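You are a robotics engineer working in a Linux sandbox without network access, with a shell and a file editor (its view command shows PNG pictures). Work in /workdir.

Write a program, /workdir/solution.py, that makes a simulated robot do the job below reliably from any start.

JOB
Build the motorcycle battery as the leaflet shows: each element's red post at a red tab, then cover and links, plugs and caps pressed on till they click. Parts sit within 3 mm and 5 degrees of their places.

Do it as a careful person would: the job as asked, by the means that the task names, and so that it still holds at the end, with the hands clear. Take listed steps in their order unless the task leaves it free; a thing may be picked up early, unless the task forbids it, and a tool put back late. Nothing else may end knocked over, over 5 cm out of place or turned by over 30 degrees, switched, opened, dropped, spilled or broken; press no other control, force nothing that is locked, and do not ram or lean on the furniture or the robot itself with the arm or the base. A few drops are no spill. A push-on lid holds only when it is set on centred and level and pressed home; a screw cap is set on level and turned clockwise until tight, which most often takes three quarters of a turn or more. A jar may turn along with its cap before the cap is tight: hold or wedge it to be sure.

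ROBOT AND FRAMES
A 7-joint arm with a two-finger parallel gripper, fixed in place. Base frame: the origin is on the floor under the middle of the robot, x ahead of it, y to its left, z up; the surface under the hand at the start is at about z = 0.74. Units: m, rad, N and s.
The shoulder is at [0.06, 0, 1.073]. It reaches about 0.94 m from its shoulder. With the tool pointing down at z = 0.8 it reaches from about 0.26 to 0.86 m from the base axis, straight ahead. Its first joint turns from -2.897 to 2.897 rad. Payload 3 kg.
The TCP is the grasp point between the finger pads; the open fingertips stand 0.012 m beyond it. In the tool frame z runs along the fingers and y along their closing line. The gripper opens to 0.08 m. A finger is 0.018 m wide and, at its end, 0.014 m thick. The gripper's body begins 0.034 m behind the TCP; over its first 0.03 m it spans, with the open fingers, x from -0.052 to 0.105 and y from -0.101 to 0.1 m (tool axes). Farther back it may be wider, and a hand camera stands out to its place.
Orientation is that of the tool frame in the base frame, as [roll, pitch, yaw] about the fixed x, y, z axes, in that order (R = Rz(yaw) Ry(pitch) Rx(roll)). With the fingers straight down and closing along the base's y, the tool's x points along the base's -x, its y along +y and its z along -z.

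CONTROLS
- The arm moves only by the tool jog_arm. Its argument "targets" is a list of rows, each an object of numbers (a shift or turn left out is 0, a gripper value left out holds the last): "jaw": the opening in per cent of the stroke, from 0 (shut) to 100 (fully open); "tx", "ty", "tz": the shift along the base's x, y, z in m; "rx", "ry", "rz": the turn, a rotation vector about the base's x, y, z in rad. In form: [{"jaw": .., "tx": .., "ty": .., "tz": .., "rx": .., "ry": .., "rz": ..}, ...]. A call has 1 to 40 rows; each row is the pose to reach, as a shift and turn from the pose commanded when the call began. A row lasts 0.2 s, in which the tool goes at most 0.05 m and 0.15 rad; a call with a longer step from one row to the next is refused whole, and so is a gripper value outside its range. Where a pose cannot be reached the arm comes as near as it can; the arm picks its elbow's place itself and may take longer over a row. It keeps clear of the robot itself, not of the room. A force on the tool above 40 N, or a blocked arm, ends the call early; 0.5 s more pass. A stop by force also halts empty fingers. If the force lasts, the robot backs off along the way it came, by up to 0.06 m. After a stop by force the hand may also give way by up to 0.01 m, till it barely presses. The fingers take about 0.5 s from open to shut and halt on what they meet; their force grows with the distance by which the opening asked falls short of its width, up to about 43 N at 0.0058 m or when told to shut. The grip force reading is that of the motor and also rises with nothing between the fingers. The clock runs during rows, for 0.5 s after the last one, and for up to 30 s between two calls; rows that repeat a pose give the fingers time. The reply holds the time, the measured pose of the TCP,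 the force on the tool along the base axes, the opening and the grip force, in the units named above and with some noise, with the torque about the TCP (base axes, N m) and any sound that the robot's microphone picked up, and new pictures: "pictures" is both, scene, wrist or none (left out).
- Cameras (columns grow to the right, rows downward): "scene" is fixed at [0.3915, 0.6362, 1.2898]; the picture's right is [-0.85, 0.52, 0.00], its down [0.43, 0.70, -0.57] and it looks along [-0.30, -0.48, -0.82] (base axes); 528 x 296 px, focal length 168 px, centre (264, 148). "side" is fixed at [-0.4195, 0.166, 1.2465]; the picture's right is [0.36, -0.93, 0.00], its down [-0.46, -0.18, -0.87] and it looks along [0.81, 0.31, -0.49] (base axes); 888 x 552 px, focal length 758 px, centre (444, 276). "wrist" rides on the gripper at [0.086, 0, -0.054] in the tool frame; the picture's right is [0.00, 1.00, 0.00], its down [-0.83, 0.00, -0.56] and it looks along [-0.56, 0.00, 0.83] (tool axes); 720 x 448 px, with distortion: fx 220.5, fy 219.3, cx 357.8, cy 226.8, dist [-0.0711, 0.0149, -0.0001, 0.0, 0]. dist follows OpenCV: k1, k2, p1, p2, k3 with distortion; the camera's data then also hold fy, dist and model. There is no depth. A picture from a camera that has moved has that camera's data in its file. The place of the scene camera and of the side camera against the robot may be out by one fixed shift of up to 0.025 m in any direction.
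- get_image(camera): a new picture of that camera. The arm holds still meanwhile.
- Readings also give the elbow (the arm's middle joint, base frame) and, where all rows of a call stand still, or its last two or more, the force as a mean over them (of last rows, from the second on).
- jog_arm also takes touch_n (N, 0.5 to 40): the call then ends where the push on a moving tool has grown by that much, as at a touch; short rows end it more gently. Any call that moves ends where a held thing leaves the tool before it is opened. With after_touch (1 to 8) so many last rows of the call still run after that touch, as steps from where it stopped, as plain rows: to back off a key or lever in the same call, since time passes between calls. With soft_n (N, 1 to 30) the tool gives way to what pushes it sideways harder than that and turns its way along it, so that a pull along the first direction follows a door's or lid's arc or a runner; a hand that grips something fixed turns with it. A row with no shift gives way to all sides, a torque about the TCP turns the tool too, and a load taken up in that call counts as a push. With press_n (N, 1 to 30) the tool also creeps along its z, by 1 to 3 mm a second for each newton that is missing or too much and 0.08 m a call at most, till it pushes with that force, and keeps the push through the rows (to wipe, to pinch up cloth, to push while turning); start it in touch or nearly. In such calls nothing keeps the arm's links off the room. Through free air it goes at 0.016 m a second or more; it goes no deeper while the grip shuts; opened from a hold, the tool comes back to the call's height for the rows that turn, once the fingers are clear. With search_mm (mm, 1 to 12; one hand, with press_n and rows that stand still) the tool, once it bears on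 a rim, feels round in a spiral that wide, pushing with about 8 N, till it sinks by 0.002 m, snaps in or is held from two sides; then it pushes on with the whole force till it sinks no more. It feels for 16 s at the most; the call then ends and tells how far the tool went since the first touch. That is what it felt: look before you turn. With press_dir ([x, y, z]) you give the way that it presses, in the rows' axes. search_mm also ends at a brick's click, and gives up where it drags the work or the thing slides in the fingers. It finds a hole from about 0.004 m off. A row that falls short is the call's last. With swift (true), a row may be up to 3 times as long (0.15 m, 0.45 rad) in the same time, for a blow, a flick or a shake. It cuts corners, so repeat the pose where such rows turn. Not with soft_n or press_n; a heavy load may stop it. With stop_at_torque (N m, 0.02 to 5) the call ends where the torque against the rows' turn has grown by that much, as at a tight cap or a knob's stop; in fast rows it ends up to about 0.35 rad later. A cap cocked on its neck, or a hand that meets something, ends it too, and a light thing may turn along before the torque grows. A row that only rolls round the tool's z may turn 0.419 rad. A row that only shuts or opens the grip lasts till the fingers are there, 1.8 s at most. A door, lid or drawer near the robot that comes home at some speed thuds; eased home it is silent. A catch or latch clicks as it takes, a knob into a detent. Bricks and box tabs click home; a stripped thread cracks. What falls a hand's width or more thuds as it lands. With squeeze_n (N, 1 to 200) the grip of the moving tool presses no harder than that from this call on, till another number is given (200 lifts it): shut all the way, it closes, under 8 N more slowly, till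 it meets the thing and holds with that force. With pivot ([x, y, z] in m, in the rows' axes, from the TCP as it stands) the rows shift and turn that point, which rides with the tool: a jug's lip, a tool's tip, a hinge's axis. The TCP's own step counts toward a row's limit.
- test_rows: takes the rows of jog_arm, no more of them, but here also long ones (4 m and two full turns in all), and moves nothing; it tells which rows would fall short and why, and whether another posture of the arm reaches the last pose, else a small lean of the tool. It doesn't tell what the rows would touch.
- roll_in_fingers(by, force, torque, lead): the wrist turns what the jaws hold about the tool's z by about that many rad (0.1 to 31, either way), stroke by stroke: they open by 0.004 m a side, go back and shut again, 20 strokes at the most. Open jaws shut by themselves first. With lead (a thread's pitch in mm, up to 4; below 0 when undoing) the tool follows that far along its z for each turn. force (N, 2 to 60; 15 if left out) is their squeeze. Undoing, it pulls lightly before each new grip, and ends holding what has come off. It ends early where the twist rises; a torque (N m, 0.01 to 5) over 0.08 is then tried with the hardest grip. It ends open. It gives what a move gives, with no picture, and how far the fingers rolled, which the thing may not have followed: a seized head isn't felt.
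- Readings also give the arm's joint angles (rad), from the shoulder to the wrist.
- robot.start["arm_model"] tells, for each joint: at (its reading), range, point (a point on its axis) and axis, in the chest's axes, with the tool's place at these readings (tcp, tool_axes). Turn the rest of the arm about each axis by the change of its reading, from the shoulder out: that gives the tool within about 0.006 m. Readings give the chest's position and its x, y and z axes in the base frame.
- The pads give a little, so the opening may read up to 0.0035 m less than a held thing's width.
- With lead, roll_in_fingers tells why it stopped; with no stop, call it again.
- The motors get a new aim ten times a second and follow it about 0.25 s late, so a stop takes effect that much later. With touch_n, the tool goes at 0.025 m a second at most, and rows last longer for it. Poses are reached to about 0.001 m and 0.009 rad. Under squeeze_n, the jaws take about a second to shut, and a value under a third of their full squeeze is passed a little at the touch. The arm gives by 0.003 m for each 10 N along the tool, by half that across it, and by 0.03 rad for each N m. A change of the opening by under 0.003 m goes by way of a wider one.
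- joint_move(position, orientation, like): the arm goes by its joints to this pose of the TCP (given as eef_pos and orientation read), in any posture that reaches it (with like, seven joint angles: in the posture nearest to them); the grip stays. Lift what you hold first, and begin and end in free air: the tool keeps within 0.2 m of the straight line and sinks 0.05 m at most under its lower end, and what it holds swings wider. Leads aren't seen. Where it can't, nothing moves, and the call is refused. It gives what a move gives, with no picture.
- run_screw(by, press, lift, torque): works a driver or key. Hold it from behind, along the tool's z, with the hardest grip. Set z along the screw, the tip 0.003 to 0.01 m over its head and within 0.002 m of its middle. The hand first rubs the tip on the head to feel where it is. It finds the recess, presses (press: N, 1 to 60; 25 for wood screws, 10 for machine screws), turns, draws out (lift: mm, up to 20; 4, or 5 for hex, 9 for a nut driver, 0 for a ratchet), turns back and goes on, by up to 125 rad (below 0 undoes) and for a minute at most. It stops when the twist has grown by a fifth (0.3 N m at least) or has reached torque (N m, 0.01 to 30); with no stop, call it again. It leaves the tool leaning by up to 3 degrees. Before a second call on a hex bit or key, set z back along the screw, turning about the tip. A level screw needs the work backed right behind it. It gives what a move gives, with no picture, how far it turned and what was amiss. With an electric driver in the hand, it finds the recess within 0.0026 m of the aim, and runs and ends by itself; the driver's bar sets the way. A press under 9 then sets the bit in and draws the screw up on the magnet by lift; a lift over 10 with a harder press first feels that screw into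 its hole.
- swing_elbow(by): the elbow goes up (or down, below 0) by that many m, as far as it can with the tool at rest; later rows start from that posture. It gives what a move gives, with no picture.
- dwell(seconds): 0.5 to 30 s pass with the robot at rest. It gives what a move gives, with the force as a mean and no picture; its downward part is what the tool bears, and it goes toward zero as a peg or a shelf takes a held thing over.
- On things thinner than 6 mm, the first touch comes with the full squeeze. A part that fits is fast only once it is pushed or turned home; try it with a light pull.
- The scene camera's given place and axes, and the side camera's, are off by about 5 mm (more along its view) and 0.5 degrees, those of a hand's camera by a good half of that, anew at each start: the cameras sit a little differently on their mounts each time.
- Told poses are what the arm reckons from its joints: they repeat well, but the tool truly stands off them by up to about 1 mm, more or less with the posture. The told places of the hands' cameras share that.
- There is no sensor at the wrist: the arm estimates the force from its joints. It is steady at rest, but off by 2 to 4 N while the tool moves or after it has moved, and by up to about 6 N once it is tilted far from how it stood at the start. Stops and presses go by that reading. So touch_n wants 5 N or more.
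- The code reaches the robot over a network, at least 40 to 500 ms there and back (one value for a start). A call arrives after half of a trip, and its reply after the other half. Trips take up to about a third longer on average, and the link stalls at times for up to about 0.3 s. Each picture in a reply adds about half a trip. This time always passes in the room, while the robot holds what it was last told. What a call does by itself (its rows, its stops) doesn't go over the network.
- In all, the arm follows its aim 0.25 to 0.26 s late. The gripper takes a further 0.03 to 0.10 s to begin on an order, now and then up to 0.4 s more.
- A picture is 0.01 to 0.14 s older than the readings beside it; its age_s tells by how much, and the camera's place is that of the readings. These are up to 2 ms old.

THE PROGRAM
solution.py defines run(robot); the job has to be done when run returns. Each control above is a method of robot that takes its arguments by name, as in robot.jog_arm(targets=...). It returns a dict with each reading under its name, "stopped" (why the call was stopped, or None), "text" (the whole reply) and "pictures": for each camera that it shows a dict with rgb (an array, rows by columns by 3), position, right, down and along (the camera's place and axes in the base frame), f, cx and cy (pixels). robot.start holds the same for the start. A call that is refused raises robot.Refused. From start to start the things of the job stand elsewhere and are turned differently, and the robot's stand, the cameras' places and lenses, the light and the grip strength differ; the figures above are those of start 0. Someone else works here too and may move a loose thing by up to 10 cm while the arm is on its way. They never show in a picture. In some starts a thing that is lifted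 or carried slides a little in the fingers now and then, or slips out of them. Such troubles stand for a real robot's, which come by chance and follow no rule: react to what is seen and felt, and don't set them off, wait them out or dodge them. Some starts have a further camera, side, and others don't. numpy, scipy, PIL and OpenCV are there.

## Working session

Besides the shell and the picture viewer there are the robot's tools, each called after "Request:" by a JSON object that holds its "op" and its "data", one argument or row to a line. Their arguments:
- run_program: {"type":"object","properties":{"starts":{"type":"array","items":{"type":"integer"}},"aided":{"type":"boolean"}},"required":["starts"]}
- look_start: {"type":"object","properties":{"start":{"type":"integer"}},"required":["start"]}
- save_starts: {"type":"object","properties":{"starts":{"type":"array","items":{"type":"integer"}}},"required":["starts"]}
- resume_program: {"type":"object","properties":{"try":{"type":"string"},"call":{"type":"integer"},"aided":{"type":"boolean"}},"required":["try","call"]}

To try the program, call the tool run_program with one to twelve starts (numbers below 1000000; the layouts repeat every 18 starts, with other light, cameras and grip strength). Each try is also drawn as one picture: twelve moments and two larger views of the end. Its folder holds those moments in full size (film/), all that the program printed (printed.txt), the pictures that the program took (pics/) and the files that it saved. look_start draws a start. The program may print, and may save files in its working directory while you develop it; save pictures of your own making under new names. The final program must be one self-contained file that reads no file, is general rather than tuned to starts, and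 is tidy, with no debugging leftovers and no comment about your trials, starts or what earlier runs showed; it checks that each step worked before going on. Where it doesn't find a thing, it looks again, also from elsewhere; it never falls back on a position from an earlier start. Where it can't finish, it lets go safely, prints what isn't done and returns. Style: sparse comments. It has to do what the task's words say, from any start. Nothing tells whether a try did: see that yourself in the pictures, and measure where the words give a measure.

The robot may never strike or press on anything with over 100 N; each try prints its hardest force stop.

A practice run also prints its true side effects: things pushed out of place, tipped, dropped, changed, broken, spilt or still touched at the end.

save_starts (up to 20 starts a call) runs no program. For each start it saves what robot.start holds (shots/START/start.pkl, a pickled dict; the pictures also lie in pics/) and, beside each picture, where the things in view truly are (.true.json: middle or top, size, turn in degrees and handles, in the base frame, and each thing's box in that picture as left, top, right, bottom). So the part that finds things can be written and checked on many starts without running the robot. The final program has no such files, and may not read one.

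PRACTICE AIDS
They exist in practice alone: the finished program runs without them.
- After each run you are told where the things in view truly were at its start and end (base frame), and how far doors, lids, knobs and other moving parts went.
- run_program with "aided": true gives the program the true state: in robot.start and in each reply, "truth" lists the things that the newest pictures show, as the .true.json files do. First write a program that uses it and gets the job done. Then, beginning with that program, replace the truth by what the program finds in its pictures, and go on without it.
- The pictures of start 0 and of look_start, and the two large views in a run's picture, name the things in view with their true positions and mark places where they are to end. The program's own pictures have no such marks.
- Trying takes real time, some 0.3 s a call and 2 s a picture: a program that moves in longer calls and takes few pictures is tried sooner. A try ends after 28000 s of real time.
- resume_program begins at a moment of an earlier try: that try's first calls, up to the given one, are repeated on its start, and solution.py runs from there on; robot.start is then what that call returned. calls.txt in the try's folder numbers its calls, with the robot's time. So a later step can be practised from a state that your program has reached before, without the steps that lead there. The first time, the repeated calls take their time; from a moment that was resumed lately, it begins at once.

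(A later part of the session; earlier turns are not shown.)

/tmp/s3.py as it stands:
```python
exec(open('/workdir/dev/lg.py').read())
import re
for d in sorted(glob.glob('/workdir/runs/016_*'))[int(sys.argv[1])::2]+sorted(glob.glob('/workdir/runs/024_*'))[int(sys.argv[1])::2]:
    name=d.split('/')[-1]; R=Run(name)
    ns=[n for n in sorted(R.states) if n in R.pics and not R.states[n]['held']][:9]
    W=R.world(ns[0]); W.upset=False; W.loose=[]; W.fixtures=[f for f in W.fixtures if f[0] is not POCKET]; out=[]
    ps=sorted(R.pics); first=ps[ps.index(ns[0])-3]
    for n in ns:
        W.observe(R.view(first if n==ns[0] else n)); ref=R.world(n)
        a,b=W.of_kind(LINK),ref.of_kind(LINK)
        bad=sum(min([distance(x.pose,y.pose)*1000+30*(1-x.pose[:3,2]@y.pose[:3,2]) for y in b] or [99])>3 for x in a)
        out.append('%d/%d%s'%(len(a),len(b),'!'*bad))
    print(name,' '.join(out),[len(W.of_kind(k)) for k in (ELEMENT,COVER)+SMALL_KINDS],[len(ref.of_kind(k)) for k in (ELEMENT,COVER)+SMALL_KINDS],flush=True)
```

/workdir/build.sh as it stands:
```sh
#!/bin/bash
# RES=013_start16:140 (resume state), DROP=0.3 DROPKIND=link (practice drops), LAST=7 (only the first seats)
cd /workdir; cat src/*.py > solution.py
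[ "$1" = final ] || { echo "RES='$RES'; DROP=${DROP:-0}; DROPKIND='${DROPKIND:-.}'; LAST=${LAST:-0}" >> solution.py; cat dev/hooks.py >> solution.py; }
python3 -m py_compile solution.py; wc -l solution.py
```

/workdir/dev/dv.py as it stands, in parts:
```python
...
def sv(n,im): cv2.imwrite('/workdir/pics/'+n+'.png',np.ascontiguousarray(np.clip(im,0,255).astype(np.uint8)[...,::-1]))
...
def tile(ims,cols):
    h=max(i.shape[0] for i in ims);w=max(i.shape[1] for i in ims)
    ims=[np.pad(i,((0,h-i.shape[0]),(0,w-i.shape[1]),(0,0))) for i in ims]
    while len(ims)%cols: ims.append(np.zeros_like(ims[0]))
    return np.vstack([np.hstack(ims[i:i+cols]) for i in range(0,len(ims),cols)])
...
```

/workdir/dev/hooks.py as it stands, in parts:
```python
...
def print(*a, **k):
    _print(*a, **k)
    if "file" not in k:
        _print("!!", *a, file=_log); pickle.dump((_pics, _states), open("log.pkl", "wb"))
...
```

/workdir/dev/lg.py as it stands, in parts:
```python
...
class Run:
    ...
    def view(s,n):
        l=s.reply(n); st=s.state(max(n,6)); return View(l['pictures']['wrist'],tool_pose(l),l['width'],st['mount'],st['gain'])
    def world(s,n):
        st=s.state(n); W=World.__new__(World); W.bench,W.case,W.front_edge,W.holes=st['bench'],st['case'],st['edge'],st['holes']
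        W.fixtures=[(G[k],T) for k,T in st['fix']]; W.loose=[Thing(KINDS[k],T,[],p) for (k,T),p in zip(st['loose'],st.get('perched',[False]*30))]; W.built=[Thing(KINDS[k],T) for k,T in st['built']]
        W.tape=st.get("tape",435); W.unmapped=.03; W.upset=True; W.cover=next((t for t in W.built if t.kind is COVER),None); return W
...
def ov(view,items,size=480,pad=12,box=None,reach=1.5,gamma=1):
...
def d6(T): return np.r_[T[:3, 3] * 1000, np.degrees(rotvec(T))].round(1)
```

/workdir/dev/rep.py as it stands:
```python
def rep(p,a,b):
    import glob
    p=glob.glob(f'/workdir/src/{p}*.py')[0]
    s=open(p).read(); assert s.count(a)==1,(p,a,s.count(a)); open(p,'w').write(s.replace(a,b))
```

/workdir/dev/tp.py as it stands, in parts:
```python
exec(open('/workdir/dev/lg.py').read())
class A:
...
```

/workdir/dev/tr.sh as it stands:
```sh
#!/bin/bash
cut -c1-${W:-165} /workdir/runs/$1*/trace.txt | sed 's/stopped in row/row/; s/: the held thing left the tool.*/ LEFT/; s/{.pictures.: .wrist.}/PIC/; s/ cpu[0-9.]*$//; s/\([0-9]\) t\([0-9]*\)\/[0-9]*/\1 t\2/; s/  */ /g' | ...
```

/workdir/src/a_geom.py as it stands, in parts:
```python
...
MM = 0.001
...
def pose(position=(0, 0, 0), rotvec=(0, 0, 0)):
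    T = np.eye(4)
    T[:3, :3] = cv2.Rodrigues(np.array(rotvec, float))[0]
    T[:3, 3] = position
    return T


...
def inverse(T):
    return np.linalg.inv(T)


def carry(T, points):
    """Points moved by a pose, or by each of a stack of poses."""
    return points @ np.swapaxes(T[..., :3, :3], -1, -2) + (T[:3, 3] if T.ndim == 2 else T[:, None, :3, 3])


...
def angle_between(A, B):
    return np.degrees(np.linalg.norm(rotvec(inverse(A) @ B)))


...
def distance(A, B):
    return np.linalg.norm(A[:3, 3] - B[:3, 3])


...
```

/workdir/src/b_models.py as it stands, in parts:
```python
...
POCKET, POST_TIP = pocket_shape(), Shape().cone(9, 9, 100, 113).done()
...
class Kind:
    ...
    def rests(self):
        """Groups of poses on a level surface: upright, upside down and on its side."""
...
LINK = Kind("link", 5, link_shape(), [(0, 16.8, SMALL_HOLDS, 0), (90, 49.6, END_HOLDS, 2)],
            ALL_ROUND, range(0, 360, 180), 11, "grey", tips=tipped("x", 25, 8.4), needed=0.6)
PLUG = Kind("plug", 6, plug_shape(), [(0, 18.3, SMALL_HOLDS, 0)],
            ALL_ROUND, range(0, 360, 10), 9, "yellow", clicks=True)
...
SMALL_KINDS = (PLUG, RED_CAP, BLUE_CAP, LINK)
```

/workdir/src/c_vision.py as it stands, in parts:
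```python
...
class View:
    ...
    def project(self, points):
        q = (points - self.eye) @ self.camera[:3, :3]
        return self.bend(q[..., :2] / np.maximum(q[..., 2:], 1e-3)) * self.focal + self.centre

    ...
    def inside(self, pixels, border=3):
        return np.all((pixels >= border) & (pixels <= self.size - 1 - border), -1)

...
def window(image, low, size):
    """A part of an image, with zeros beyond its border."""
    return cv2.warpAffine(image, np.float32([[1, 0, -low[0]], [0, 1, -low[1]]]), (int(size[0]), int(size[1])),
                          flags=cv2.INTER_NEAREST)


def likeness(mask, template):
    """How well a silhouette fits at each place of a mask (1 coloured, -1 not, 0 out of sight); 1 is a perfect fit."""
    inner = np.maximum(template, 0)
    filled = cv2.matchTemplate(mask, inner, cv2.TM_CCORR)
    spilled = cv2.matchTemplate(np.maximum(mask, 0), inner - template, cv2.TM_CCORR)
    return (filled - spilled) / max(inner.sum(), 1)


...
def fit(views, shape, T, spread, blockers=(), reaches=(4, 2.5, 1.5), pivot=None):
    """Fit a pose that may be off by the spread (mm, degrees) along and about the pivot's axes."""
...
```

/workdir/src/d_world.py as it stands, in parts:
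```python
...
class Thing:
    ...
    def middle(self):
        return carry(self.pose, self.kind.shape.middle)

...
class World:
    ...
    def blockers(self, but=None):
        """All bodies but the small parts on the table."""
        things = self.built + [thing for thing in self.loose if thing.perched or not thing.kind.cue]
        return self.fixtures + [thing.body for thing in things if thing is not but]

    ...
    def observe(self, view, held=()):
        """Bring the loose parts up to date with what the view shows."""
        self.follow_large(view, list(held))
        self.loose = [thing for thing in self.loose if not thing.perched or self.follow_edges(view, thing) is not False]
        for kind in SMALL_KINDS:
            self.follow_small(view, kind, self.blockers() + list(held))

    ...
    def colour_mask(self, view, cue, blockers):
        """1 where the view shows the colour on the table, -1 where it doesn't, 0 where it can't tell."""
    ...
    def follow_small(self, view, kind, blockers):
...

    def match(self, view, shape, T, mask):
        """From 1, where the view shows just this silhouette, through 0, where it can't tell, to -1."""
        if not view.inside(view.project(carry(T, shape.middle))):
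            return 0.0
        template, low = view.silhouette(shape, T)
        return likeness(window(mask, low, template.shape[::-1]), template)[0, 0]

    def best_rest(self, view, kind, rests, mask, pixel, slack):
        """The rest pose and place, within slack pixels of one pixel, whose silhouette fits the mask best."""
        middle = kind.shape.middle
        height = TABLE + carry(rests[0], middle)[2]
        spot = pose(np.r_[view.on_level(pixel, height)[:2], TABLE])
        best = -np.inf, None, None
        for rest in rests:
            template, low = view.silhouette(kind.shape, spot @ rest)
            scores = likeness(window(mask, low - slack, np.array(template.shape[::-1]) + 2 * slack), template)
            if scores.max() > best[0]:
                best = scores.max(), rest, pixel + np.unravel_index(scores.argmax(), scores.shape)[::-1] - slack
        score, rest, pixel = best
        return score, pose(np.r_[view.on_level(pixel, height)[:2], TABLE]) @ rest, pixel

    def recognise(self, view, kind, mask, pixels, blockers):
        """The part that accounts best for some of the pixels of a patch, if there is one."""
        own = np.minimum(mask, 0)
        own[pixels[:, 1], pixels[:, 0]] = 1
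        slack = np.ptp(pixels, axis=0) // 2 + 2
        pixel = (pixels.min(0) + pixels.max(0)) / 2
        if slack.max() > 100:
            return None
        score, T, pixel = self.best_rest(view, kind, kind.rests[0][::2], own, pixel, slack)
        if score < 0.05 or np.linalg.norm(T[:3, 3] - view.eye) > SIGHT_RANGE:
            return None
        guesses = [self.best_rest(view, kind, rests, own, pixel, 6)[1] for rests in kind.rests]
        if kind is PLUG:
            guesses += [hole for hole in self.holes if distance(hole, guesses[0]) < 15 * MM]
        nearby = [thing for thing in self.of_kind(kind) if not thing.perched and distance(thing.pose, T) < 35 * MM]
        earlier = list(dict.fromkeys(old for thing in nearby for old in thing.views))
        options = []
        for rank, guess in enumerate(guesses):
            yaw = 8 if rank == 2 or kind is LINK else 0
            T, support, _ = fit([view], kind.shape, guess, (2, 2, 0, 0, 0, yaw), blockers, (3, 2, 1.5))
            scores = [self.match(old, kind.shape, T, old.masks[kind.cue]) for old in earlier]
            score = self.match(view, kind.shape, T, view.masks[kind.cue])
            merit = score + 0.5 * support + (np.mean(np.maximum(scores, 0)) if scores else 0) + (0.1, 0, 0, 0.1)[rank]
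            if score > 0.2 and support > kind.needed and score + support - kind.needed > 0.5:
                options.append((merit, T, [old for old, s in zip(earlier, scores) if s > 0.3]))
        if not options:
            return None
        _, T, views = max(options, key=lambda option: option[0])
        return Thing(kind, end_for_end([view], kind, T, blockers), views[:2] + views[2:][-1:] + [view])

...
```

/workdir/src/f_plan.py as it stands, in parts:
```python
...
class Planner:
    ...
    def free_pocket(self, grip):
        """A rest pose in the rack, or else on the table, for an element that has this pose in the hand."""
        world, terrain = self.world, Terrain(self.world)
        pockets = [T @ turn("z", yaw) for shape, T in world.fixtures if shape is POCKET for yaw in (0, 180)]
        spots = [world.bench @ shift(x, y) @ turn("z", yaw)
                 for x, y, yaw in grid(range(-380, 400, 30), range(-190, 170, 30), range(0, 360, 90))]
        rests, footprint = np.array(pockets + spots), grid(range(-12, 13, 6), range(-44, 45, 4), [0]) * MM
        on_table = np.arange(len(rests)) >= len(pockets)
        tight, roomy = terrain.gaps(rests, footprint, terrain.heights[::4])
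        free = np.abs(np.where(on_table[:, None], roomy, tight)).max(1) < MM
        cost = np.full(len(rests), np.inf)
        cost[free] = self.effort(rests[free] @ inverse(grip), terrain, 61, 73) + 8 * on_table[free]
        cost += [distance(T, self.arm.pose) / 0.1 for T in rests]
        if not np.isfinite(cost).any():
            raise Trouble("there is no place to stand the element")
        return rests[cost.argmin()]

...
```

View /workdir/runs/025_start50/film.png

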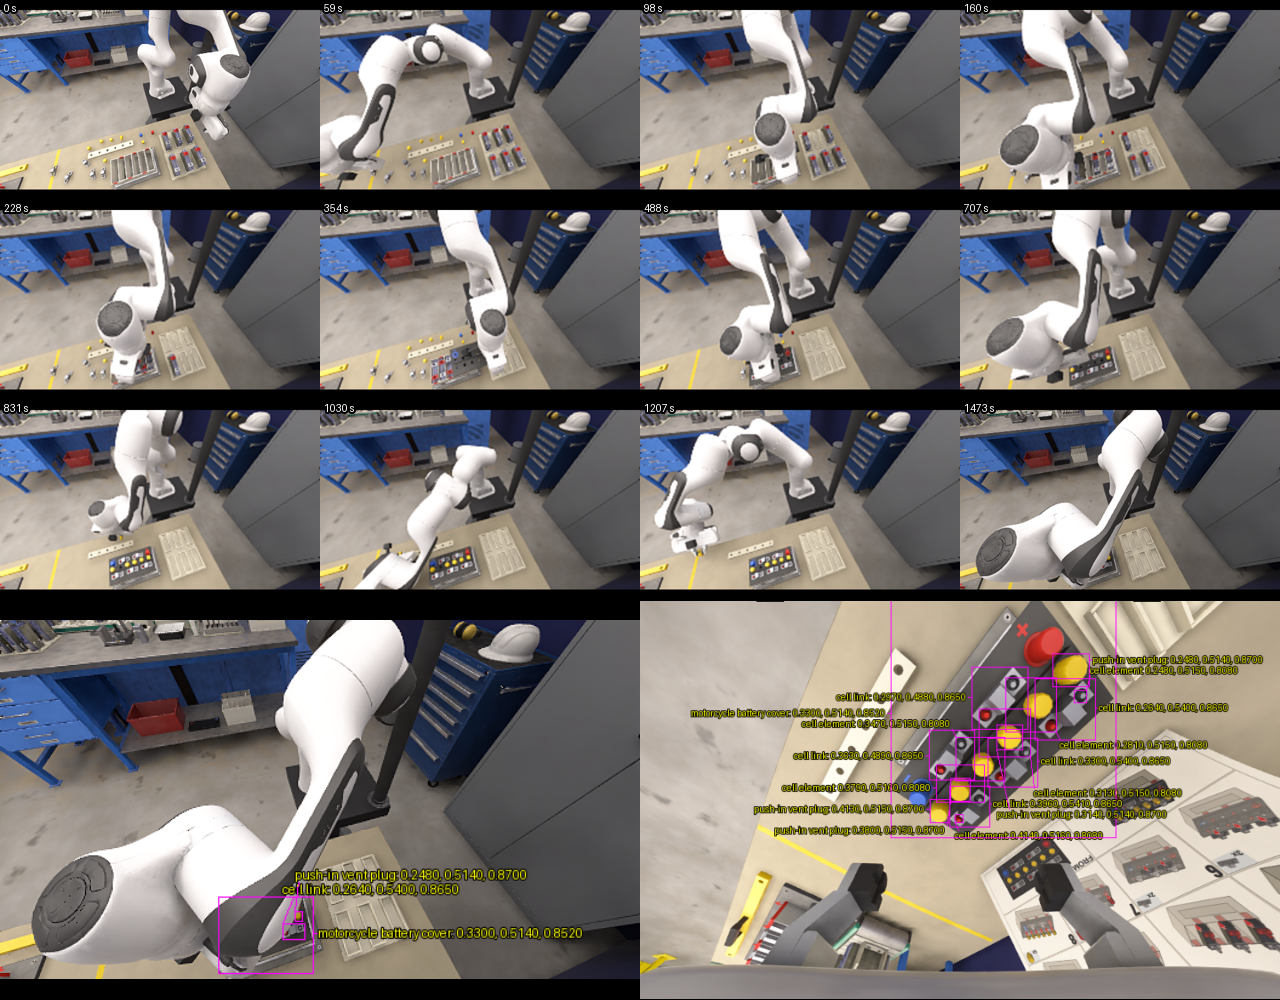

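```bash
cd /workdir && W=150 dev/tr.sh 025_start50 | awk '/SEATED plug 4/{f=1} f' | grep -v "^[0-9]* t[0-9]* [0-9]* \[" | cut -c1-140 | head -75
```

```text
 SEATED plug 4 sup1.00 [-0.3 0.1 0. 0. 0. -0. ]
 plan plug [ 62.2 -184. 9.1] up0 cost18.4 pick [ 59.8 -192.1 16.6] h73 t45 place [332.6 -94.7 22. ] h-190 t-45 stopover
379 t822 24 PIC [ 60.3 -192. 97.5] h73 t45 w79.8 F [-0.8 -1.6 0.4] 
 plan plug [ 63. -186.7 9.1] up0 cost24.9 pick [ 63.9 -183.3 16.6] h74 t0 place [ 357. -154.2 16.6] h-210 t0 stopover
384 t835 6 {'touch_n': 9} [ 64.8 -183. 16.7] h74 t-0 w29.8 F [-0.6 0.3 1.6] 
387 t843 13 PIC [ 356.3 -154.1 76.8] h-211 t0 w17.7 F [ 1.5 -1.8 -1.1] 
 grip [-4.1 0.1 2.9 -0. -0.8 -0. ] sup0.61
389 t850 16 {'touch_n': 6} [ 361.1 -156.7 15.7] h-210 t-1 w17.7 F [1.3 1.5 1.5] touch16 
394 t859 13 PIC [ 358.6 -160.4 150.3] h90 t-15 w80.0 F [-0.7 0.7 1.9] 
 plan plug [ 362.8 -157.4 9.1] up0 cost25.2 pick [ 365.8 -159.2 16.6] h-210 t0 place [ 300. -159.5 16.6] h-270 t0 stopover
397 t869 17 PIC [ 365.7 -159.7 96.2] h-210 t-0 w80.0 F [-0.4 -0.9 1.3] 
 plan plug [ 362.1 -157.4 9.1] up0 cost25.1 pick [ 365.1 -159.2 16.6] h-209 t0 place [ 300. -159.5 16.6] h-270 t0 stopover
402 t880 6 {'touch_n': 9} [ 365.2 -159.5 16.3] h-209 t0 w30.0 F [-0.3 -0.3 -0.3] 
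405 t886 11 PIC [ 300.5 -159. 77. ] h90 t-0 w17.7 F [ 0.7 -0.3 1.1] 
 grip [-0.2 0.1 -0.3 -0. -0.1 0. ] sup1.00
408 t894 16 {'touch_n': 6} [ 300.9 -159.7 16.9] h90 t-0 w17.7 F [-0.7 -0.8 1.5] touch12 
413 t902 6 PIC [ 298.5 -135.6 153.8] h-270 t-25 w79.5 F [ 0. -1.5 1.2] 
 plan plug [ 301.1 -158.3 9.1] up0 cost18.9 pick [ 301.1 -166.8 16.6] h-269 t40 place [ -53. -158.6 22. ] h-20 t-50 stopover
416 t911 15 PIC [ 301.4 -166.3 96.3] h-269 t40 w79.5 F [-0.1 -2. 2.4] 
 plan plug [ 300.7 -161.7 9.1] up0 cost21.1 pick [ 300.9 -153.2 16.6] h89 t-45 place [ 360. -163.5 22. ] h90 t45 stopover
421 t924 6 {'touch_n': 9} [ 301.1 -152.8 16.2] h89 t-45 w30.6 F [1.5 3.2 0.3] 
424 t932 15 PIC [ 359.7 -164.1 82.5] h90 t45 w17.7 F [-0.1 0.2 1.8] 
 grip [-5.2 -0.1 -0.6 0. -1. -0. ] sup0.41
427 t940 17 {'touch_n': 6} [ 360.8 -167.2 18.9] h90 t44 w17.7 F [-0.9 -1. 2.2] touch13 
432 t949 10 PIC [ 358.9 -161.3 160. ] h90 t-15 w79.6 F [-0.2 1.5 0.4] 
 plan plug [ 360.3 -165.3 13.5] up1 cost2.6 pick [ 360.3 -165.3 24.5] h-270 t-5 place [ 49.6 -0. 140.2] h40 t-5 seat
435 t953 8 PIC [ 360.6 -165.2 104. ] h-269 t-5 w79.6 F [ 0.2 0. -1.1] 
 plan plug [ 360.5 -162.5 13.5] up-1 cost36.4 pick [ 360.6 -170. 17. ] h-270 t50 place [ 300. -152.5 16.6] h-270 t-40 stopover
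440 t966 6 {'touch_n': 9} [ 361. -169.6 16.6] h-270 t50 w30.7 F [ 0.8 -1.5 3.8] 
443 t974 17 PIC [ 300.2 -152.3 77.4] h90 t-40 w17.7 F [0.3 1.1 1.9] 
 grip [-1.6 -0.2 -0.1 0. -0.4 0. ] sup0.74
445 t980 17 {'touch_n': 6} [ 300.2 -153.9 18. ] h-270 t-40 w17.7 F [-0.2 0.7 1. ] touch12 
450 t988 5 PIC [ 297.8 -135.6 153.2] h90 t-25 w79.5 F [-1.9 0. 0.3] 
 plan plug [ 300.8 -156.8 9.1] up0 cost18.9 pick [ 301. -165.3 16.6] h-269 t40 place [ -53. -158.6 22. ] h-20 t-50 stopover
453 t996 15 PIC [ 300.8 -164.8 96.4] h-269 t40 w79.5 F [ 1.9 -1.1 2.7] 
 plan plug [ 300.1 -160.6 9.1] up0 cost20.9 pick [ 300. -152.1 16.6] h-270 t-45 place [ 360. -163.5 22. ] h90 t45 stopover
458 t1010 6 {'touch_n': 9} [ 300.3 -152.1 17. ] h-270 t-45 w30.6 F [2. 0.8 1.1] 
461 t1018 15 PIC [ 360.2 -164. 82. ] h-270 t45 w17.7 F [ 0. -2.5 0.5] 
!! plug 5: the plug is not in the fingers as it should be
464 t1030 23 {'touch_n': 6} [ 299.8 -152. 17. ] h-270 t-45 w17.7 F [2.1 1.4 0. ] touch22 
469 t1039 11 PIC [ 298.6 -191.1 94.1] h90 t15 w79.6 F [-0.7 -0.6 -0.6] 
471 t1045 20 PIC [ 330.6 -154. 93.1] h-165 t15 w79.6 F [-2.4 0.6 -0.6] 
474 t1055 11 PIC [ 269.4 -150.5 93.2] h-15 t15 w79.6 F [ 1.7 -0.5 0.5] 
 EXAMINE plug [ 299.9 -160.5 9.5] sup0.71 n242 ev0.00 []
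 plan plug [ 299.8 -156.5 10.3] up0 cost18.1 pick [ 300. -164.6 18.2] h-269 t42 place [ -93. -158.6 22. ] h-20 t-45 stopover
478 t1071 23 PIC [ 300.3 -164.2 98. ] h-269 t42 w79.6 F [-1.1 -1. 2.4] 
 plan plug [ 299.8 -160.4 9.1] up0 cost21.0 pick [ 299.8 -151.9 16.6] h90 t-45 place [ 360. -163.5 22. ] h90 t45 stopover
484 t1086 6 {'touch_n': 9} [ 299.9 -151.5 16.2] h-270 t-45 w30.3 F [-0.6 0.6 0.5] 
487 t1094 15 PIC [ 359.7 -164.1 82.2] h-270 t45 w17.7 F [ 1.4 -3.5 0.1] 
!! plug 5: the plug is not in the fingers as it should be
490 t1106 23 {'touch_n': 6} [ 299.4 -152.1 16.1] h90 t-45 w17.7 F [0.8 1.5 2.1] touch22 
495 t1115 11 PIC [ 298.2 -191.7 93.2] h-270 t15 w79.5 F [ 0.1 0.4 -1.2] 
497 t1121 20 PIC [ 329.8 -154.8 91.7] h-165 t15 w79.5 F [-1.1 -0.6 1.3] 
500 t1132 11 PIC [ 270.8 -150.7 92.9] h-15 t15 w79.5 F [ 2.7 -0.9 -1.3] 
 EXAMINE plug [ 299.4 -160.6 8.6] sup0.78 n244 ev0.00 []
 plan plug [ 299.6 -156.9 10.3] up0 cost18.0 pick [ 300.1 -164.9 18.3] h-269 t41 place [ -93. -158.6 22. ] h-20 t-45 stopover
504 t1146 23 PIC [ 300.1 -164.3 98.6] h-269 t41 w79.5 F [-0.2 -1.7 1.6] 
 plan plug [ 299.6 -160.7 9.1] up0 cost21.1 pick [ 299.7 -152.2 16.6] h89 t-45 place [ 360. -163.5 22. ] h90 t45 stopover
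511 t1162 6 {'touch_n': 9} [ 299.8 -152.2 16.5] h89 t-45 w30.4 F [0.9 2.1 1. ] 
514 t1170 15 PIC [ 360.2 -163.6 82.5] h90 t45 w17.5 F [-1.8 0. 2. ] 
 grip [ 0.1 -0.4 4.8 0.1 -0.2 0. ] sup0.38
516 t1177 16 {'touch_n': 6} [ 359.5 -166.1 19. ] h90 t45 w17.5 F [-0.6 -2.1 6.6] 
521 t1186 11 PIC [ 358.1 -159.8 151.9] h90 t-15 w79.6 F [ 1.4 -0.4 0.6] 
 plan plug [ 359.3 -162.8 13.5] up1 cost2.6 pick [ 359.3 -162.8 24.5] h-270 t-5 place [ 49.6 -0. 140.2] h40 t-5 seat
524 t1191 8 PIC [ 359.6 -163.3 105. ] h-269 t-5 w79.6 F [-0.9 -1. 0.3] 
 plan plug [ 359.4 -159.7 13.5] up-1 cost36.4 pick [ 359.4 -167.2 17. ] h-270 t50 place [ 300. -152.5 16.6] h-270 t-40 stopover
529 t1204 6 {'touch_n': 9} [ 359.6 -167.6 17. ] h-270 t50 w30.7 F [ 1.2 -1. 3.2] 
532 t1212 17 PIC [ 300.2 -152.4 76. ] h-270 t-40 w17.7 F [-0.6 -0.1 1.8] 
 grip [-1.9 -0.2 -0. 0. -0.7 0. ] sup0.69
534 t1218 17 {'touch_n': 6} [ 299.8 -153.5 18.3] h-270 t-41 w17.7 F [1.9 1. 2.9] touch13 
539 t1226 5 PIC [ 298.4 -134.3 152.7] h90 t-25 w79.5 F [-0.3 -1.1 1.2] 
 plan plug [ 299.7 -156.5 9.1] up0 cost18.9 pick [ 299.7 -165. 16.6] h-269 t40 place [ -53. -158.6 22. ] h-20 t-50 stopover
542 t1236 15 PIC [ 299.8 -165.7 96.6] h-269 t40 w79.5 F [-0.5 -2. -0.1] 
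 plan plug [ 299.7 -160.3 9.1] up0 cost20.9 pick [ 299.7 -151.8 16.6] h-270 t-45 place [ 360. -163.5 22. ] h90 t45 stopover
549 t1252 6 {'touch_n': 9} [ 299.7 -151.9 16.2] h-269 t-45 w30.6 F [0.5 1. 2.5] 
```

```bash
cd /workdir && cat > /tmp/s5.py <<'E'
exec(open('/workdir/dev/lg.py').read())
R=Run('025_start50'); ims=[]
for a,b in ((376,379),(413,416),(450,453)):
    a=max(k for k in R.states if k<=a and k in R.pics and any(n=='plug' for n,_ in R.states[k]['loose']))
    for n in (a,b):
        v=R.view(n)
        for m in (a,b):
            T=[T for k,T in R.states[m]['loose'] if k=='plug'][0]
            W=R.world(n); mask=W.colour_mask(v,'yellow',W.blockers())
            T2,s,c=fit([v],PLUG.shape,T,(2,2,0,0,0,8),[],(3,2,1.5))
            p=v.project(carry(T,PLUG.shape.middle)).astype(int)
            im=ov(v,[(PLUG.shape,T2,[])],240,box=(p[0]-25,p[1]-25,p[0]+25,p[1]+25))
            cv2.putText(im,'v%d pose%d s%.2f m%.2f/%.2f'%(n,m,s,W.match(v,PLUG.shape,T2,mask),W.match(v,PLUG.shape,T,mask)),(2,12),0,.45,(0,0,0),1); ims.append(im)
sv('t',tile(ims,4))
E
python3 /tmp/s5.py
```

```text
(no output)
```

View /workdir/pics/t.png

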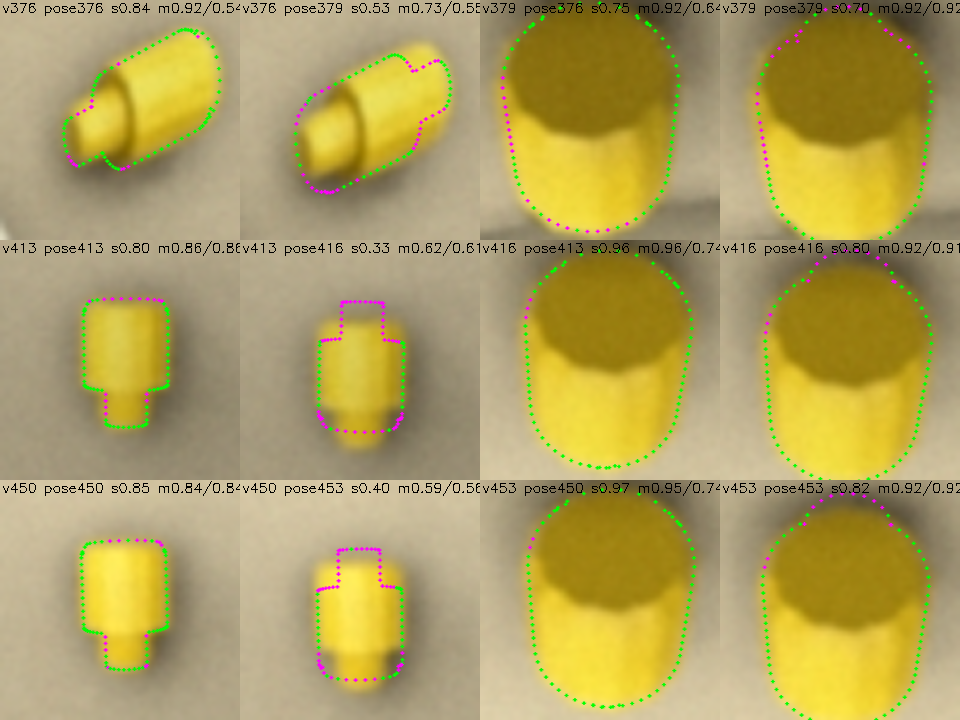

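```bash
cd /workdir && python3 - <<'E'
import sys; sys.path.insert(0,'dev')
from rep import rep
rep('d_','''for rests in kind.rests]
        if kind is PLUG:''','''for rests in kind.rests]
        # Seen along its length, a lying part looks much the same from either end.
        reverse = [rest for rest in kind.rests[2] if rest[:3, 2] @ guesses[2][:3, 2] < -0.9]
        guesses.append(self.best_rest(view, kind, reverse, own, pixel, 8)[1])
        if kind is PLUG:''')
rep('d_','''        for rank, guess in enumerate(guesses):
            yaw = 8 if rank == 2 or kind is LINK else 0
''','''        for guess in guesses:
            yaw = 8 if abs(guess[2, 2]) < 0.5 or kind is LINK else 0
''')
rep('d_',''' + (0.1, 0, 0, 0.1)[rank]''',''' + 0.1 * (T[2, 2] > 0.5)''')
E
cat > /tmp/s6.py <<'E'
exec(open('/workdir/dev/lg.py').read())
R=Run('025_start50')
for a,b in ((376,379),(413,416),(450,453),(474,478),(539,542)):
    W=R.world(a); W.loose=[]
    for n in (a,b):
        W.observe(R.view(n)); print(n,[(d6(inverse(W.bench)@t.pose)[:3].tolist(),(W.bench[:3,:3].T@t.pose[:3,2]).round(2).tolist(),len(t.views)) for t in W.loose])
E
python3 /tmp/s6.py; W=150 dev/tr.sh 025_start39 | grep -B9 -A14 '!! element 6: the el' | cut -c1-140;  W=150 dev/tr.sh 025_start49 | grep -B9 -A6 '!! link' | cut -c1-140
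```

```text
376 [([66.7, -173.9, 9.1], [-0.24, -0.97, 0.0], 1)]
379 [([59.2, -199.7, 9.1], [0.28, 0.96, 0.0], 2)]
413 [([300.9, -144.8, 9.1], [0.01, -1.0, 0.0], 1)]
416 [([301.1, -141.7, 9.1], [-0.02, -1.0, 0.0], 2)]
450 [([300.5, -143.3, 9.1], [0.02, -1.0, 0.0], 1)]
453 [([300.1, -140.6, 9.1], [-0.0, -1.0, 0.0], 2)]
474 [([300.9, -143.0, 9.1], [-0.01, -1.0, 0.0], 1)]
478 [([299.8, -140.3, 9.1], [-0.0, -1.0, 0.0], 2)]
539 [([299.5, -143.0, 9.1], [0.01, -1.0, 0.0], 1)]
542 [([299.5, -140.3, 9.1], [0.01, -1.0, 0.0], 2)]
 plan element [-240.5 49.4 33.9] up-0 cost8.6 pick [-291.1 49.4 37.4] h0 t21 place [-170.7 49.5 128. ] h-0 t-50 righting
125 t247 9 [-290.7 49.6 59.5] h0 t21 w72.9 F [2.3 0.7 0.1] 
126 t249 6 {'touch_n': 9} [-290. 49.5 36.7] h0 t21 w72.9 F [-0.1 -1.1 -0.9] 
127 t250 3 [-290.6 49.6 37.1] h0 t21 w60.7 F [ 0.1 -1.5 -0.7] 
128 t258 20 {'touch_n': 20} [-170.9 49.5 127.2] h-0 t-50 w60.7 F [ 2.8 -0.4 -4. ] 
129 t259 4 [-170.4 49.8 152.7] h-0 t-50 w60.7 F [ 1.8 -2.6 -5.5] 
130 t261 2 [-170.2 49.4 171.9] h-0 t-50 w60.7 F [ 1.7 -0.2 -4.8] 
131 t268 32 [-196.9 52.6 173. ] h-207 t-28 w58.7 F [ 0. 0.8 -3.4] 
132 t270 9 PIC [-200.9 52.5 172.3] h-180 t-50 w57.8 F [ 2.6 0. -5. ] 
!! element 6: the element is not in the fingers as it should be
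133 t272 3 [-200.8 52.6 172.4] h-180 t-50 w57.8 F [ 2.6 0.3 -5.6] 
134 t274 4 [-201. 52.3 241.8] h-181 t-50 w57.8 F [ 1.1 0.6 -3.8] 
135 t275 2 [-201.6 52.8 242.9] h-180 t-50 w57.8 F [ 2. 0.8 -3.9] 
136 t278 40 {'touch_n': 6} [-201.1 52.8 213. ] h-180 t-50 w0.0 F [ 1.4 -0.5 1. ] touch12 
137 t286 37 {'touch_n': 6} [-201.8 52.8 104.3] h-180 t-50 w0.0 F [2.9 0.6 0.2] 
138 t287 3 [-201.8 52.8 104.4] h-180 t-50 w5.9 F [ 3.1 0.7 -0.5] 
139 t289 4 [-201.5 52.4 134.5] h-180 t-50 w5.9 F [2.8 0.2 0.9] 
141 t291 4 [-201.7 52.4 195.5] h-180 t-50 w5.9 F [ 2.4 -1.4 0.8] 
142 t296 22 PIC [-200.2 69.6 194.5] h90 t-25 w79.9 F [1. 0.6 0.2] 
 plan element [-156.5 156.6 15.2] up-0 cost74.0 pick [-158.1 145.6 42. ] h-269 t0 place [-195.3 130.8 42. ] h-269 t0 haul
145 t301 11 PIC [-157.8 145.2 102. ] h-269 t-0 w79.9 F [ 0.2 -0.7 0.8] 
 plan element [-159.5 156.3 19.2] up-0 cost70.8 pick [-161.2 145.3 46. ] h-269 t0 place [-198.2 98.1 46. ] h-269 t0 haul
148 t304 5 [-161.5 145.4 71.6] h-269 t0 w0.0 F [1. 0.1 0.6] 
149 t309 21 {'touch_n': 10} [-160.8 145.9 52.7] h-269 t0 w0.0 F [ 1.6 -1.4 2.2] touch18 
 plan link [144.9 76.7 11.5] up1 cost12.4 pick [150.8 81.4 16. ] h-142 t10 place [ 295.6 -102.1 16. ] h54 t10 stopover
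201 t372 15 PIC [150.7 81.3 95.9] h-142 t10 w80.0 F [-1.9 1.6 1.2] 
 plan link [144.9 76.8 11.5] up1 cost12.3 pick [150.8 81.5 16. ] h-141 t10 place [ 295.6 -102.1 16. ] h54 t10 stopover
204 t378 7 [150.5 82.1 38.3] h-142 t10 w62.1 F [-0.6 -0.5 2. ] 
205 t379 2 [151.8 81.5 37.2] h-141 t10 w62.1 F [-1. 1.3 1. ] 
206 t380 2 [150. 81. 38.5] h-141 t10 w62.1 F [-0.9 1.9 1.6] 
207 t382 6 {'touch_n': 9} [150. 81.2 16.1] h-141 t10 w62.1 F [-0.9 -1.1 2. ] 
208 t383 3 [150.1 81.2 16.2] h-141 t10 w0.0 F [-0.7 0.7 1.1] 
209 t385 3 [150.1 81.2 16.2] h-141 t10 w61.4 F [-1. 1.4 0.1] 
!! link 4-5: the fingers didn't close on the link as they should
211 t387 7 [149.8 80.8 193.7] h-141 t10 w61.4 F [-1.3 3.9 0.4] 
212 t392 20 PIC [151.9 79.8 194. ] h-255 t-15 w79.7 F [-0.9 1.9 1.6] 
 plan link [217.1 65.3 11.5] up1 cost0.9 pick [217.1 65.3 24.5] h-222 t0 place [ 33.8 -26.4 138.6] h-181 t0 seat
215 t396 14 PIC [217. 64.6 104.7] h-223 t0 w79.7 F [-1.1 2.6 1.5] 
 plan link [216.7 65.8 11.5] up1 cost0.9 pick [216.7 65.8 24.5] h-222 t0 place [ 33.8 -26.4 138.6] h-181 t0 seat
218 t399 7 [215.8 65.8 46. ] h-222 t0 w29.1 F [-0.7 1.8 1.5] 
```

```bash
cd /workdir && python3 - <<'E'
import sys; sys.path.insert(0,'dev')
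from rep import rep
rep('d_','''    def match(self, view, shape, T, mask):''','''    def match(self, view, shape, T, mask, slack=0):''')
rep('d_','''        return likeness(window(mask, low, template.shape[::-1]), template)[0, 0]''','''        return likeness(window(mask, low - slack, np.array(template.shape[::-1]) + 2 * slack), template).max()''')
rep('d_','''old.masks[kind.cue]) for old in earlier]''','''old.masks[kind.cue], 3) for old in earlier]''')
rep('f_','''        cost += [distance(T, self.arm.pose) / 0.1 for T in rests]
''','''        # The element hangs badly in the fingers while a leaning tool turns about.
        cost += [distance(T, self.arm.pose) / 0.1 + (angle_between(T @ inverse(grip), self.arm.pose) / 45) ** 2
                 for T in rests]
''')
E
python3 /tmp/s6.py; sed -i 's/a,b=W.of_kind(LINK),ref.of_kind(LINK)/a,b=[t for t in W.loose if t.kind.cue],[t for t in ref.loose if t.kind.cue]/' /tmp/s3.py; sed -i 's/016_\*/025_*/; s/+sorted(glob.glob(.\/workdir\/runs\/024_\*.))\[int(sys.argv\[1\])::2\]//' /tmp/s3.py; export OMP_NUM_THREADS=1; (python3 /tmp/s3.py 0 > /tmp/o0 2>&1 & python3 /tmp/s3.py 1 > /tmp/o1 2>&1; wait); cat /tmp/o0 /tmp/o1;  W=150 dev/tr.sh 025_start39 | grep -A70 '!! element 6: the el' | tail -56 | grep "plan\|!!\|grip\|touch" | cut -c1-140
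```

```text
376 [([66.7, -173.9, 9.1], [-0.24, -0.97, 0.0], 1)]
379 [([59.2, -199.7, 9.1], [0.28, 0.96, 0.0], 2)]
413 [([300.9, -144.8, 9.1], [0.01, -1.0, 0.0], 1)]
416 [([301.1, -141.7, 9.1], [-0.02, -1.0, 0.0], 2)]
450 [([300.5, -143.3, 9.1], [0.02, -1.0, 0.0], 1)]
453 [([300.1, -140.6, 9.1], [-0.0, -1.0, 0.0], 2)]
474 [([300.9, -143.0, 9.1], [-0.01, -1.0, 0.0], 1)]
478 [([299.8, -140.3, 9.1], [-0.0, -1.0, 0.0], 2)]
539 [([299.5, -143.0, 9.1], [0.01, -1.0, 0.0], 1)]
542 [([299.5, -140.3, 9.1], [0.01, -1.0, 0.0], 2)]
025_start36 8/8 8/8 8/8! 13/13! 13/13 13/13 13/13 13/13 13/13! [6, 1, 6, 1, 1, 5] [5, 1, 6, 1, 1, 5]
025_start38 9/9 9/9 9/9 12/12! 13/13 13/13 13/13 13/13 13/13 [5, 1, 6, 1, 1, 5] [5, 1, 6, 1, 1, 5]
025_start41 8/8 8/8 8/8! 12/12! 12/12! 13/13 13/13 13/13 13/13! [6, 1, 6, 1, 1, 5] [5, 1, 6, 1, 1, 5]
025_start49 10/10 10/10 10/10 12/12!! 12/12 13/13 13/13 13/13 13/13 [5, 1, 6, 1, 1, 5] [5, 1, 6, 1, 1, 5]
025_start37 9/9 9/9 9/9 12/12 12/12 12/12 13/13 13/13 13/13! [5, 1, 6, 1, 1, 5] [5, 1, 6, 1, 1, 5]
025_start39 9/9 9/9!! 9/9 10/10 13/13 13/13 13/13 13/13 13/13!!!! [5, 1, 6, 1, 1, 5] [4, 1, 6, 1, 1, 5]
025_start42 9/9 9/9 9/9 10/10 12/12 13/13 13/13 13/13 13/13 [6, 1, 6, 1, 1, 5] [5, 1, 6, 1, 1, 5]
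025_start50 9/9 9/9! 9/9 12/12 13/13 13/13 13/13 13/13 13/13 [5, 1, 6, 1, 1, 5] [5, 1, 6, 1, 1, 5]
 plan element [-195.3 114.2 29.8] up-0 cost10.6 pick [-188.2 159. 19.1] h81 t-8 place [-205.4 50.2 123.6] h80 t50 righting
 plan element [-197. 112.1 35.2] up-0 cost7.4 pick [-190. 158.2 37.9] h81 t-12 place [-207.7 42.1 127. ] h81 t50 righting
163 t329 6 {'touch_n': 9} [-189.5 157.8 38. ] h82 t-12 w72.9 F [-1.2 1.3 1.1] 
165 t339 20 {'touch_n': 20} [-207.7 42.7 126.4] h81 t50 w60.7 F [ 1.5 -2.2 -5.2] 
 grip [ 1.3 -0.3 0.1 0.3 5.8 0.3] sup0.70
170 t356 29 {'touch_n': 6} [-269.1 52.3 110.9] h-180 t56 w60.7 F [ 3.7 -1.8 -4.1] touch25 
 plan element [-271.2 52.1 61.9] up1 cost0.9 pick [-271. 52.1 112.4] h-180 t0 place [ 82.5 0.1 119.2] h-180 t0 seat
 plan element [-271.6 52.9 61.5] up1 cost0.7 pick [-271.6 52.9 112. ] h-181 t0 place [ 82.5 0.1 119.2] h-180 t0 seat
182 t376 6 {'touch_n': 9} [-271.7 52.7 112.2] h-181 t-0 w72.9 F [2.1 0.3 0.8] 
!! element 6: row 6 LEFT
 plan element [-269.5 55.3 61.5] up1 cost0.9 pick [-269.5 55.3 112. ] h-181 t0 place [ 82.5 0.1 119.2] h-180 t0 seat
 plan element [-271.3 52.9 61.5] up1 cost0.7 pick [-271.3 52.9 112. ] h-180 t0 place [ 82.5 0.1 119.2] h-180 t0 seat
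210 t421 6 {'touch_n': 9} [-271.6 53.2 111.7] h-180 t0 w72.9 F [ 1.8 -1.8 -0.1] 
 grip [-1.5 -0. 1.3 0.3 1.7 -0. ] sup0.80
```

```bash
cd /workdir && cat > /tmp/s7.py <<'E'
exec(open('/workdir/dev/lg.py').read())
import inspect
s=open('/workdir/src/d_world.py').read().replace("            if score > 0.2 and support > kind.needed","            if kind is PLUG and DBG: print('   ',(inverse(self.bench)@pose(carry(T,kind.shape.middle)))[:3,3].round(4)*1000,T[:3,2].round(2),'score%.2f sup%.2f'%(score,support),np.round(scores,2),'merit%.2f'%merit)\n            if score > 0.2 and support > kind.needed")
exec(s); DBG=True
R=Run('025_start50')
W=R.world(376); W.loose=[]
for n in (376,379): print(n); W.observe(R.view(n))
DBG=False
for name in ('025_start36','025_start39','025_start41','025_start49'):
    R=Run(name); ns=[n for n in sorted(R.states) if n in R.pics and not R.states[n]['held']][:9]
    W=R.world(ns[0]); W.upset=False; W.loose=[]; W.fixtures=[f for f in W.fixtures if f[0] is not POCKET]
    ps=sorted(R.pics); first=ps[ps.index(ns[0])-3]
    for n in ns:
        v=R.view(first if n==ns[0] else n); W.observe(v); ref=R.world(n)
        for x in W.loose:
            if not x.kind.cue: continue
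            y=min(ref.loose,key=lambda y:np.linalg.norm(y.middle-x.middle))
            if distance(x.pose,y.pose)*1000+30*(1-x.pose[:3,2]@y.pose[:3,2])>3: print(name,n,x.kind.name,'up%.1f/%.1f d%.0f range %.2f'%(x.pose[2,2],y.pose[2,2],np.linalg.norm(y.middle-x.middle)*1000,np.linalg.norm(x.middle-v.eye)),len(x.views),v in x.views)
E
python3 /tmp/s7.py
```

```text
376
    [  63.  -186.9   13.5] [0. 0. 1.] score0.83 sup0.74 [] merit1.30
    [  62.3 -190.6   13.5] [ 0. -0. -1.] score0.82 sup0.74 [] merit1.19
    [  63.5 -187.     9.1] [-0.25 -0.97  0.  ] score0.92 sup0.87 [] merit1.35
    [  63.  -189.     9.1] [0.22 0.97 0.  ] score0.73 sup0.55 [] merit1.00
379
    [  59.9 -201.5   13.5] [0. 0. 1.] score0.29 sup0.19 [-0.17] merit0.49
    [  61.3 -193.    13.5] [ 0. -0. -1.] score0.47 sup0.18 [0.82] merit1.38
    [  63.  -186.7    9.1] [0.29 0.96 0.  ] score0.92 sup0.72 [0.74] merit2.02
    [  64.3 -181.4    9.1] [-0.28 -0.96  0.  ] score0.92 sup0.71 [0.74] merit2.02
025_start36 11 plug up1.0/1.0 d8 range 0.36 2 True
025_start36 13 plug up1.0/1.0 d5 range 0.23 3 True
025_start36 36 red cap up0.0/1.0 d4 range 0.37 1 True
025_start39 8 red cap up1.0/-1.0 d3 range 0.30 2 True
025_start39 8 blue cap up1.0/1.0 d3 range 0.33 2 True
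025_start39 37 plug up1.0/1.0 d5 range 0.31 4 True
025_start39 37 plug up1.0/1.0 d5 range 0.32 4 True
025_start39 37 red cap up1.0/1.0 d3 range 0.35 4 True
025_start39 37 blue cap up1.0/1.0 d3 range 0.30 4 True
025_start41 11 plug up1.0/1.0 d6 range 0.27 3 True
025_start41 13 plug up1.0/1.0 d5 range 0.25 2 True
025_start41 15 plug up1.0/1.0 d5 range 0.24 3 True
025_start41 40 plug up1.0/1.0 d3 range 0.28 4 True
025_start49 12 plug up-1.0/1.0 d0 range 0.21 3 True
025_start49 12 plug up1.0/1.0 d6 range 0.28 2 True
```

```bash
cd /workdir && python3 - <<'E'
import sys; sys.path.insert(0,'dev')
from rep import rep
rep('d_','''        return likeness(window(mask, low - slack, np.array(template.shape[::-1]) + 2 * slack), template).max()''','''        scores = likeness(window(mask, low - slack, np.array(template.shape[::-1]) + 2 * slack), template)
        return np.max(scores - 0.012 * np.hypot(*np.indices(scores.shape) - slack))''')
rep('d_','''old.masks[kind.cue], 3) for old in earlier]''','''old.masks[kind.cue], 8) for old in earlier]''')
E
python3 /tmp/s7.py | cut -c1-120; ./build.sh
```

```text
376
    [  63.  -186.9   13.5] [0. 0. 1.] score0.83 sup0.74 [] merit1.30
    [  62.3 -190.6   13.5] [ 0. -0. -1.] score0.82 sup0.74 [] merit1.19
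    [  63.5 -187.     9.1] [-0.25 -0.97  0.  ] score0.92 sup0.87 [] merit1.35
    [  63.  -189.     9.1] [0.22 0.97 0.  ] score0.73 sup0.55 [] merit1.00
379
    [  59.9 -201.5   13.5] [0. 0. 1.] score0.29 sup0.19 [0.11] merit0.60
    [  61.3 -193.    13.5] [ 0. -0. -1.] score0.47 sup0.18 [0.78] merit1.34
    [  63.  -186.7    9.1] [0.29 0.96 0.  ] score0.92 sup0.72 [0.71] merit1.99
    [  64.3 -181.4    9.1] [-0.28 -0.96  0.  ] score0.92 sup0.71 [0.84] merit2.11
025_start36 11 plug up1.0/1.0 d8 range 0.36 2 True
025_start36 13 plug up1.0/1.0 d5 range 0.23 3 True
025_start36 15 plug up1.0/1.0 d5 range 0.26 4 True
025_start36 36 red cap up0.0/1.0 d4 range 0.37 1 True
025_start39 8 red cap up1.0/-1.0 d3 range 0.30 2 True
025_start39 8 blue cap up1.0/1.0 d3 range 0.33 2 True
025_start39 15 plug up1.0/1.0 d5 range 0.24 3 True
025_start39 15 plug up1.0/1.0 d6 range 0.26 3 True
025_start39 18 plug up1.0/1.0 d5 range 0.21 3 False
025_start39 18 plug up1.0/1.0 d6 range 0.23 3 False
025_start39 21 plug up1.0/1.0 d5 range 0.18 3 False
025_start39 21 plug up1.0/1.0 d6 range 0.19 3 False
025_start39 25 plug up1.0/1.0 d5 range 0.50 3 False
025_start39 25 plug up1.0/1.0 d6 range 0.46 3 False
025_start39 37 plug up1.0/1.0 d5 range 0.34 3 False
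025_start39 37 plug up1.0/1.0 d6 range 0.31 3 False
025_start39 37 plug up1.0/1.0 d5 range 0.31 4 True
025_start39 37 plug up1.0/1.0 d5 range 0.32 4 True
025_start39 37 red cap up1.0/1.0 d3 range 0.35 4 True
025_start39 37 blue cap up1.0/1.0 d3 range 0.30 4 True
025_start41 8 plug up1.0/1.0 d8 range 0.37 2 True
025_start41 11 plug up1.0/1.0 d6 range 0.27 3 True
025_start41 13 plug up1.0/1.0 d5 range 0.23 4 True
025_start41 13 plug up1.0/1.0 d5 range 0.25 2 True
025_start41 15 plug up1.0/1.0 d5 range 0.24 3 True
025_start41 40 plug up1.0/1.0 d7 range 0.28 4 True
025_start49 12 plug up-1.0/1.0 d0 range 0.21 3 True
025_start49 12 plug up1.0/1.0 d6 range 0.28 2 True
025_start49 14 plug up1.0/1.0 d5 range 0.22 3 True
2240 solution.py
```

```bash
cd /workdir && python3 - <<'E'
import sys; sys.path.insert(0,'dev')
from rep import rep
rep('d_','''        if kind is PLUG:
            guesses += [hole for hole in self.holes if distance(hole, guesses[0]) < 15 * MM]
''','''        if kind is PLUG:
            guesses[:2] = [hole for hole in self.holes if distance(hole, guesses[0]) < 15 * MM] or guesses[:2]
''')
E
cat > dev/replay.py <<'E'
"""replay observe over whole logged runs; report close-up differences of small parts"""
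exec(open('/workdir/dev/lg.py').read())
for name in sys.argv[1:]:
    R=Run(name); ns=[n for n in sorted(R.states) if n in R.pics and not R.states[n]['held']]
    ps=sorted(R.pics); first=ps[ps.index(ns[0])-3]; mine=[]; tot=0
    for n in ns:
        W=R.world(n); ref=[t for t in W.loose if t.kind.cue]; W.upset=False
        W.loose=[t for t in W.loose if not t.kind.cue]+[t for t in mine if any(o.kind is t.kind and np.linalg.norm(o.middle-t.middle)<.015 for o in ref)]
        if len(W.built)<6 and n>ns[8]: continue
        v=R.view(first if n==ns[0] else n)
        for kind in SMALL_KINDS: W.follow_small(v,kind,W.blockers())
        mine=[t for t in W.loose if t.kind.cue]
        for y in ref:
            if np.linalg.norm(y.middle-v.eye)<.17 and v.inside(v.project(y.middle),40):
                tot+=1; x=min([t for t in mine if t.kind is y.kind],key=lambda t:np.linalg.norm(y.middle-t.middle),default=None)
                if x is None or distance(x.pose,y.pose)*1000+30*(1-x.pose[:3,2]@y.pose[:3,2])>2.5:
                    print(name,n,y.kind.name,'missing' if x is None else 'up%.1f/%.1f dot%.1f z%.0f/%.0f d%.0f range %.2f'%(x.pose[2,2],y.pose[2,2],x.pose[:3,2]@y.pose[:3,2],x.middle[2]*1000-740,y.middle[2]*1000-740,np.linalg.norm(y.middle-x.middle)*1000,np.linalg.norm(x.middle-v.eye)),flush=True)
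    print(name,'compared',tot,flush=True)
E
export OMP_NUM_THREADS=1; (python3 dev/replay.py 025_start36 025_start37 025_start38 025_start39 016_start4 016_start9 > /tmp/o0 2>&1 & python3 dev/replay.py 025_start41 025_start42 025_start49 025_start50 016_start6 016_start15 > /tmp/o1 2>&1; wait); cat /tmp/o0 /tmp/o1
```

```text
025_start36 compared 11
025_start37 compared 7
025_start38 compared 19
025_start39 compared 13
016_start4 compared 19
016_start9 compared 20
025_start41 compared 11
025_start42 374 plug up-1.0/1.0 dot-1.0 z14/14 d71 range 0.15
025_start42 384 plug up1.0/1.0 dot1.0 z18/28 d12 range 0.17
025_start42 compared 28
025_start49 354 plug up0.0/0.0 dot-1.0 z9/9 d6 range 0.13
025_start49 compared 10
025_start50 379 plug up0.0/0.0 dot-1.0 z9/9 d5 range 0.13
025_start50 416 plug up0.0/0.0 dot-1.0 z9/9 d7 range 0.13
025_start50 453 plug up0.0/0.0 dot-1.0 z9/9 d6 range 0.13
025_start50 478 plug up0.0/0.0 dot-1.0 z9/9 d7 range 0.13
025_start50 504 plug up0.0/0.0 dot-1.0 z9/9 d6 range 0.13
025_start50 542 plug up0.0/0.0 dot-1.0 z9/9 d6 range 0.13
025_start50 562 plug up0.0/-1.0 dot0.0 z9/14 d6 range 0.12
025_start50 579 plug up0.0/0.0 dot-1.0 z9/9 d7 range 0.13
025_start50 compared 26
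016_start6 compared 19
016_start15 compared 8
```

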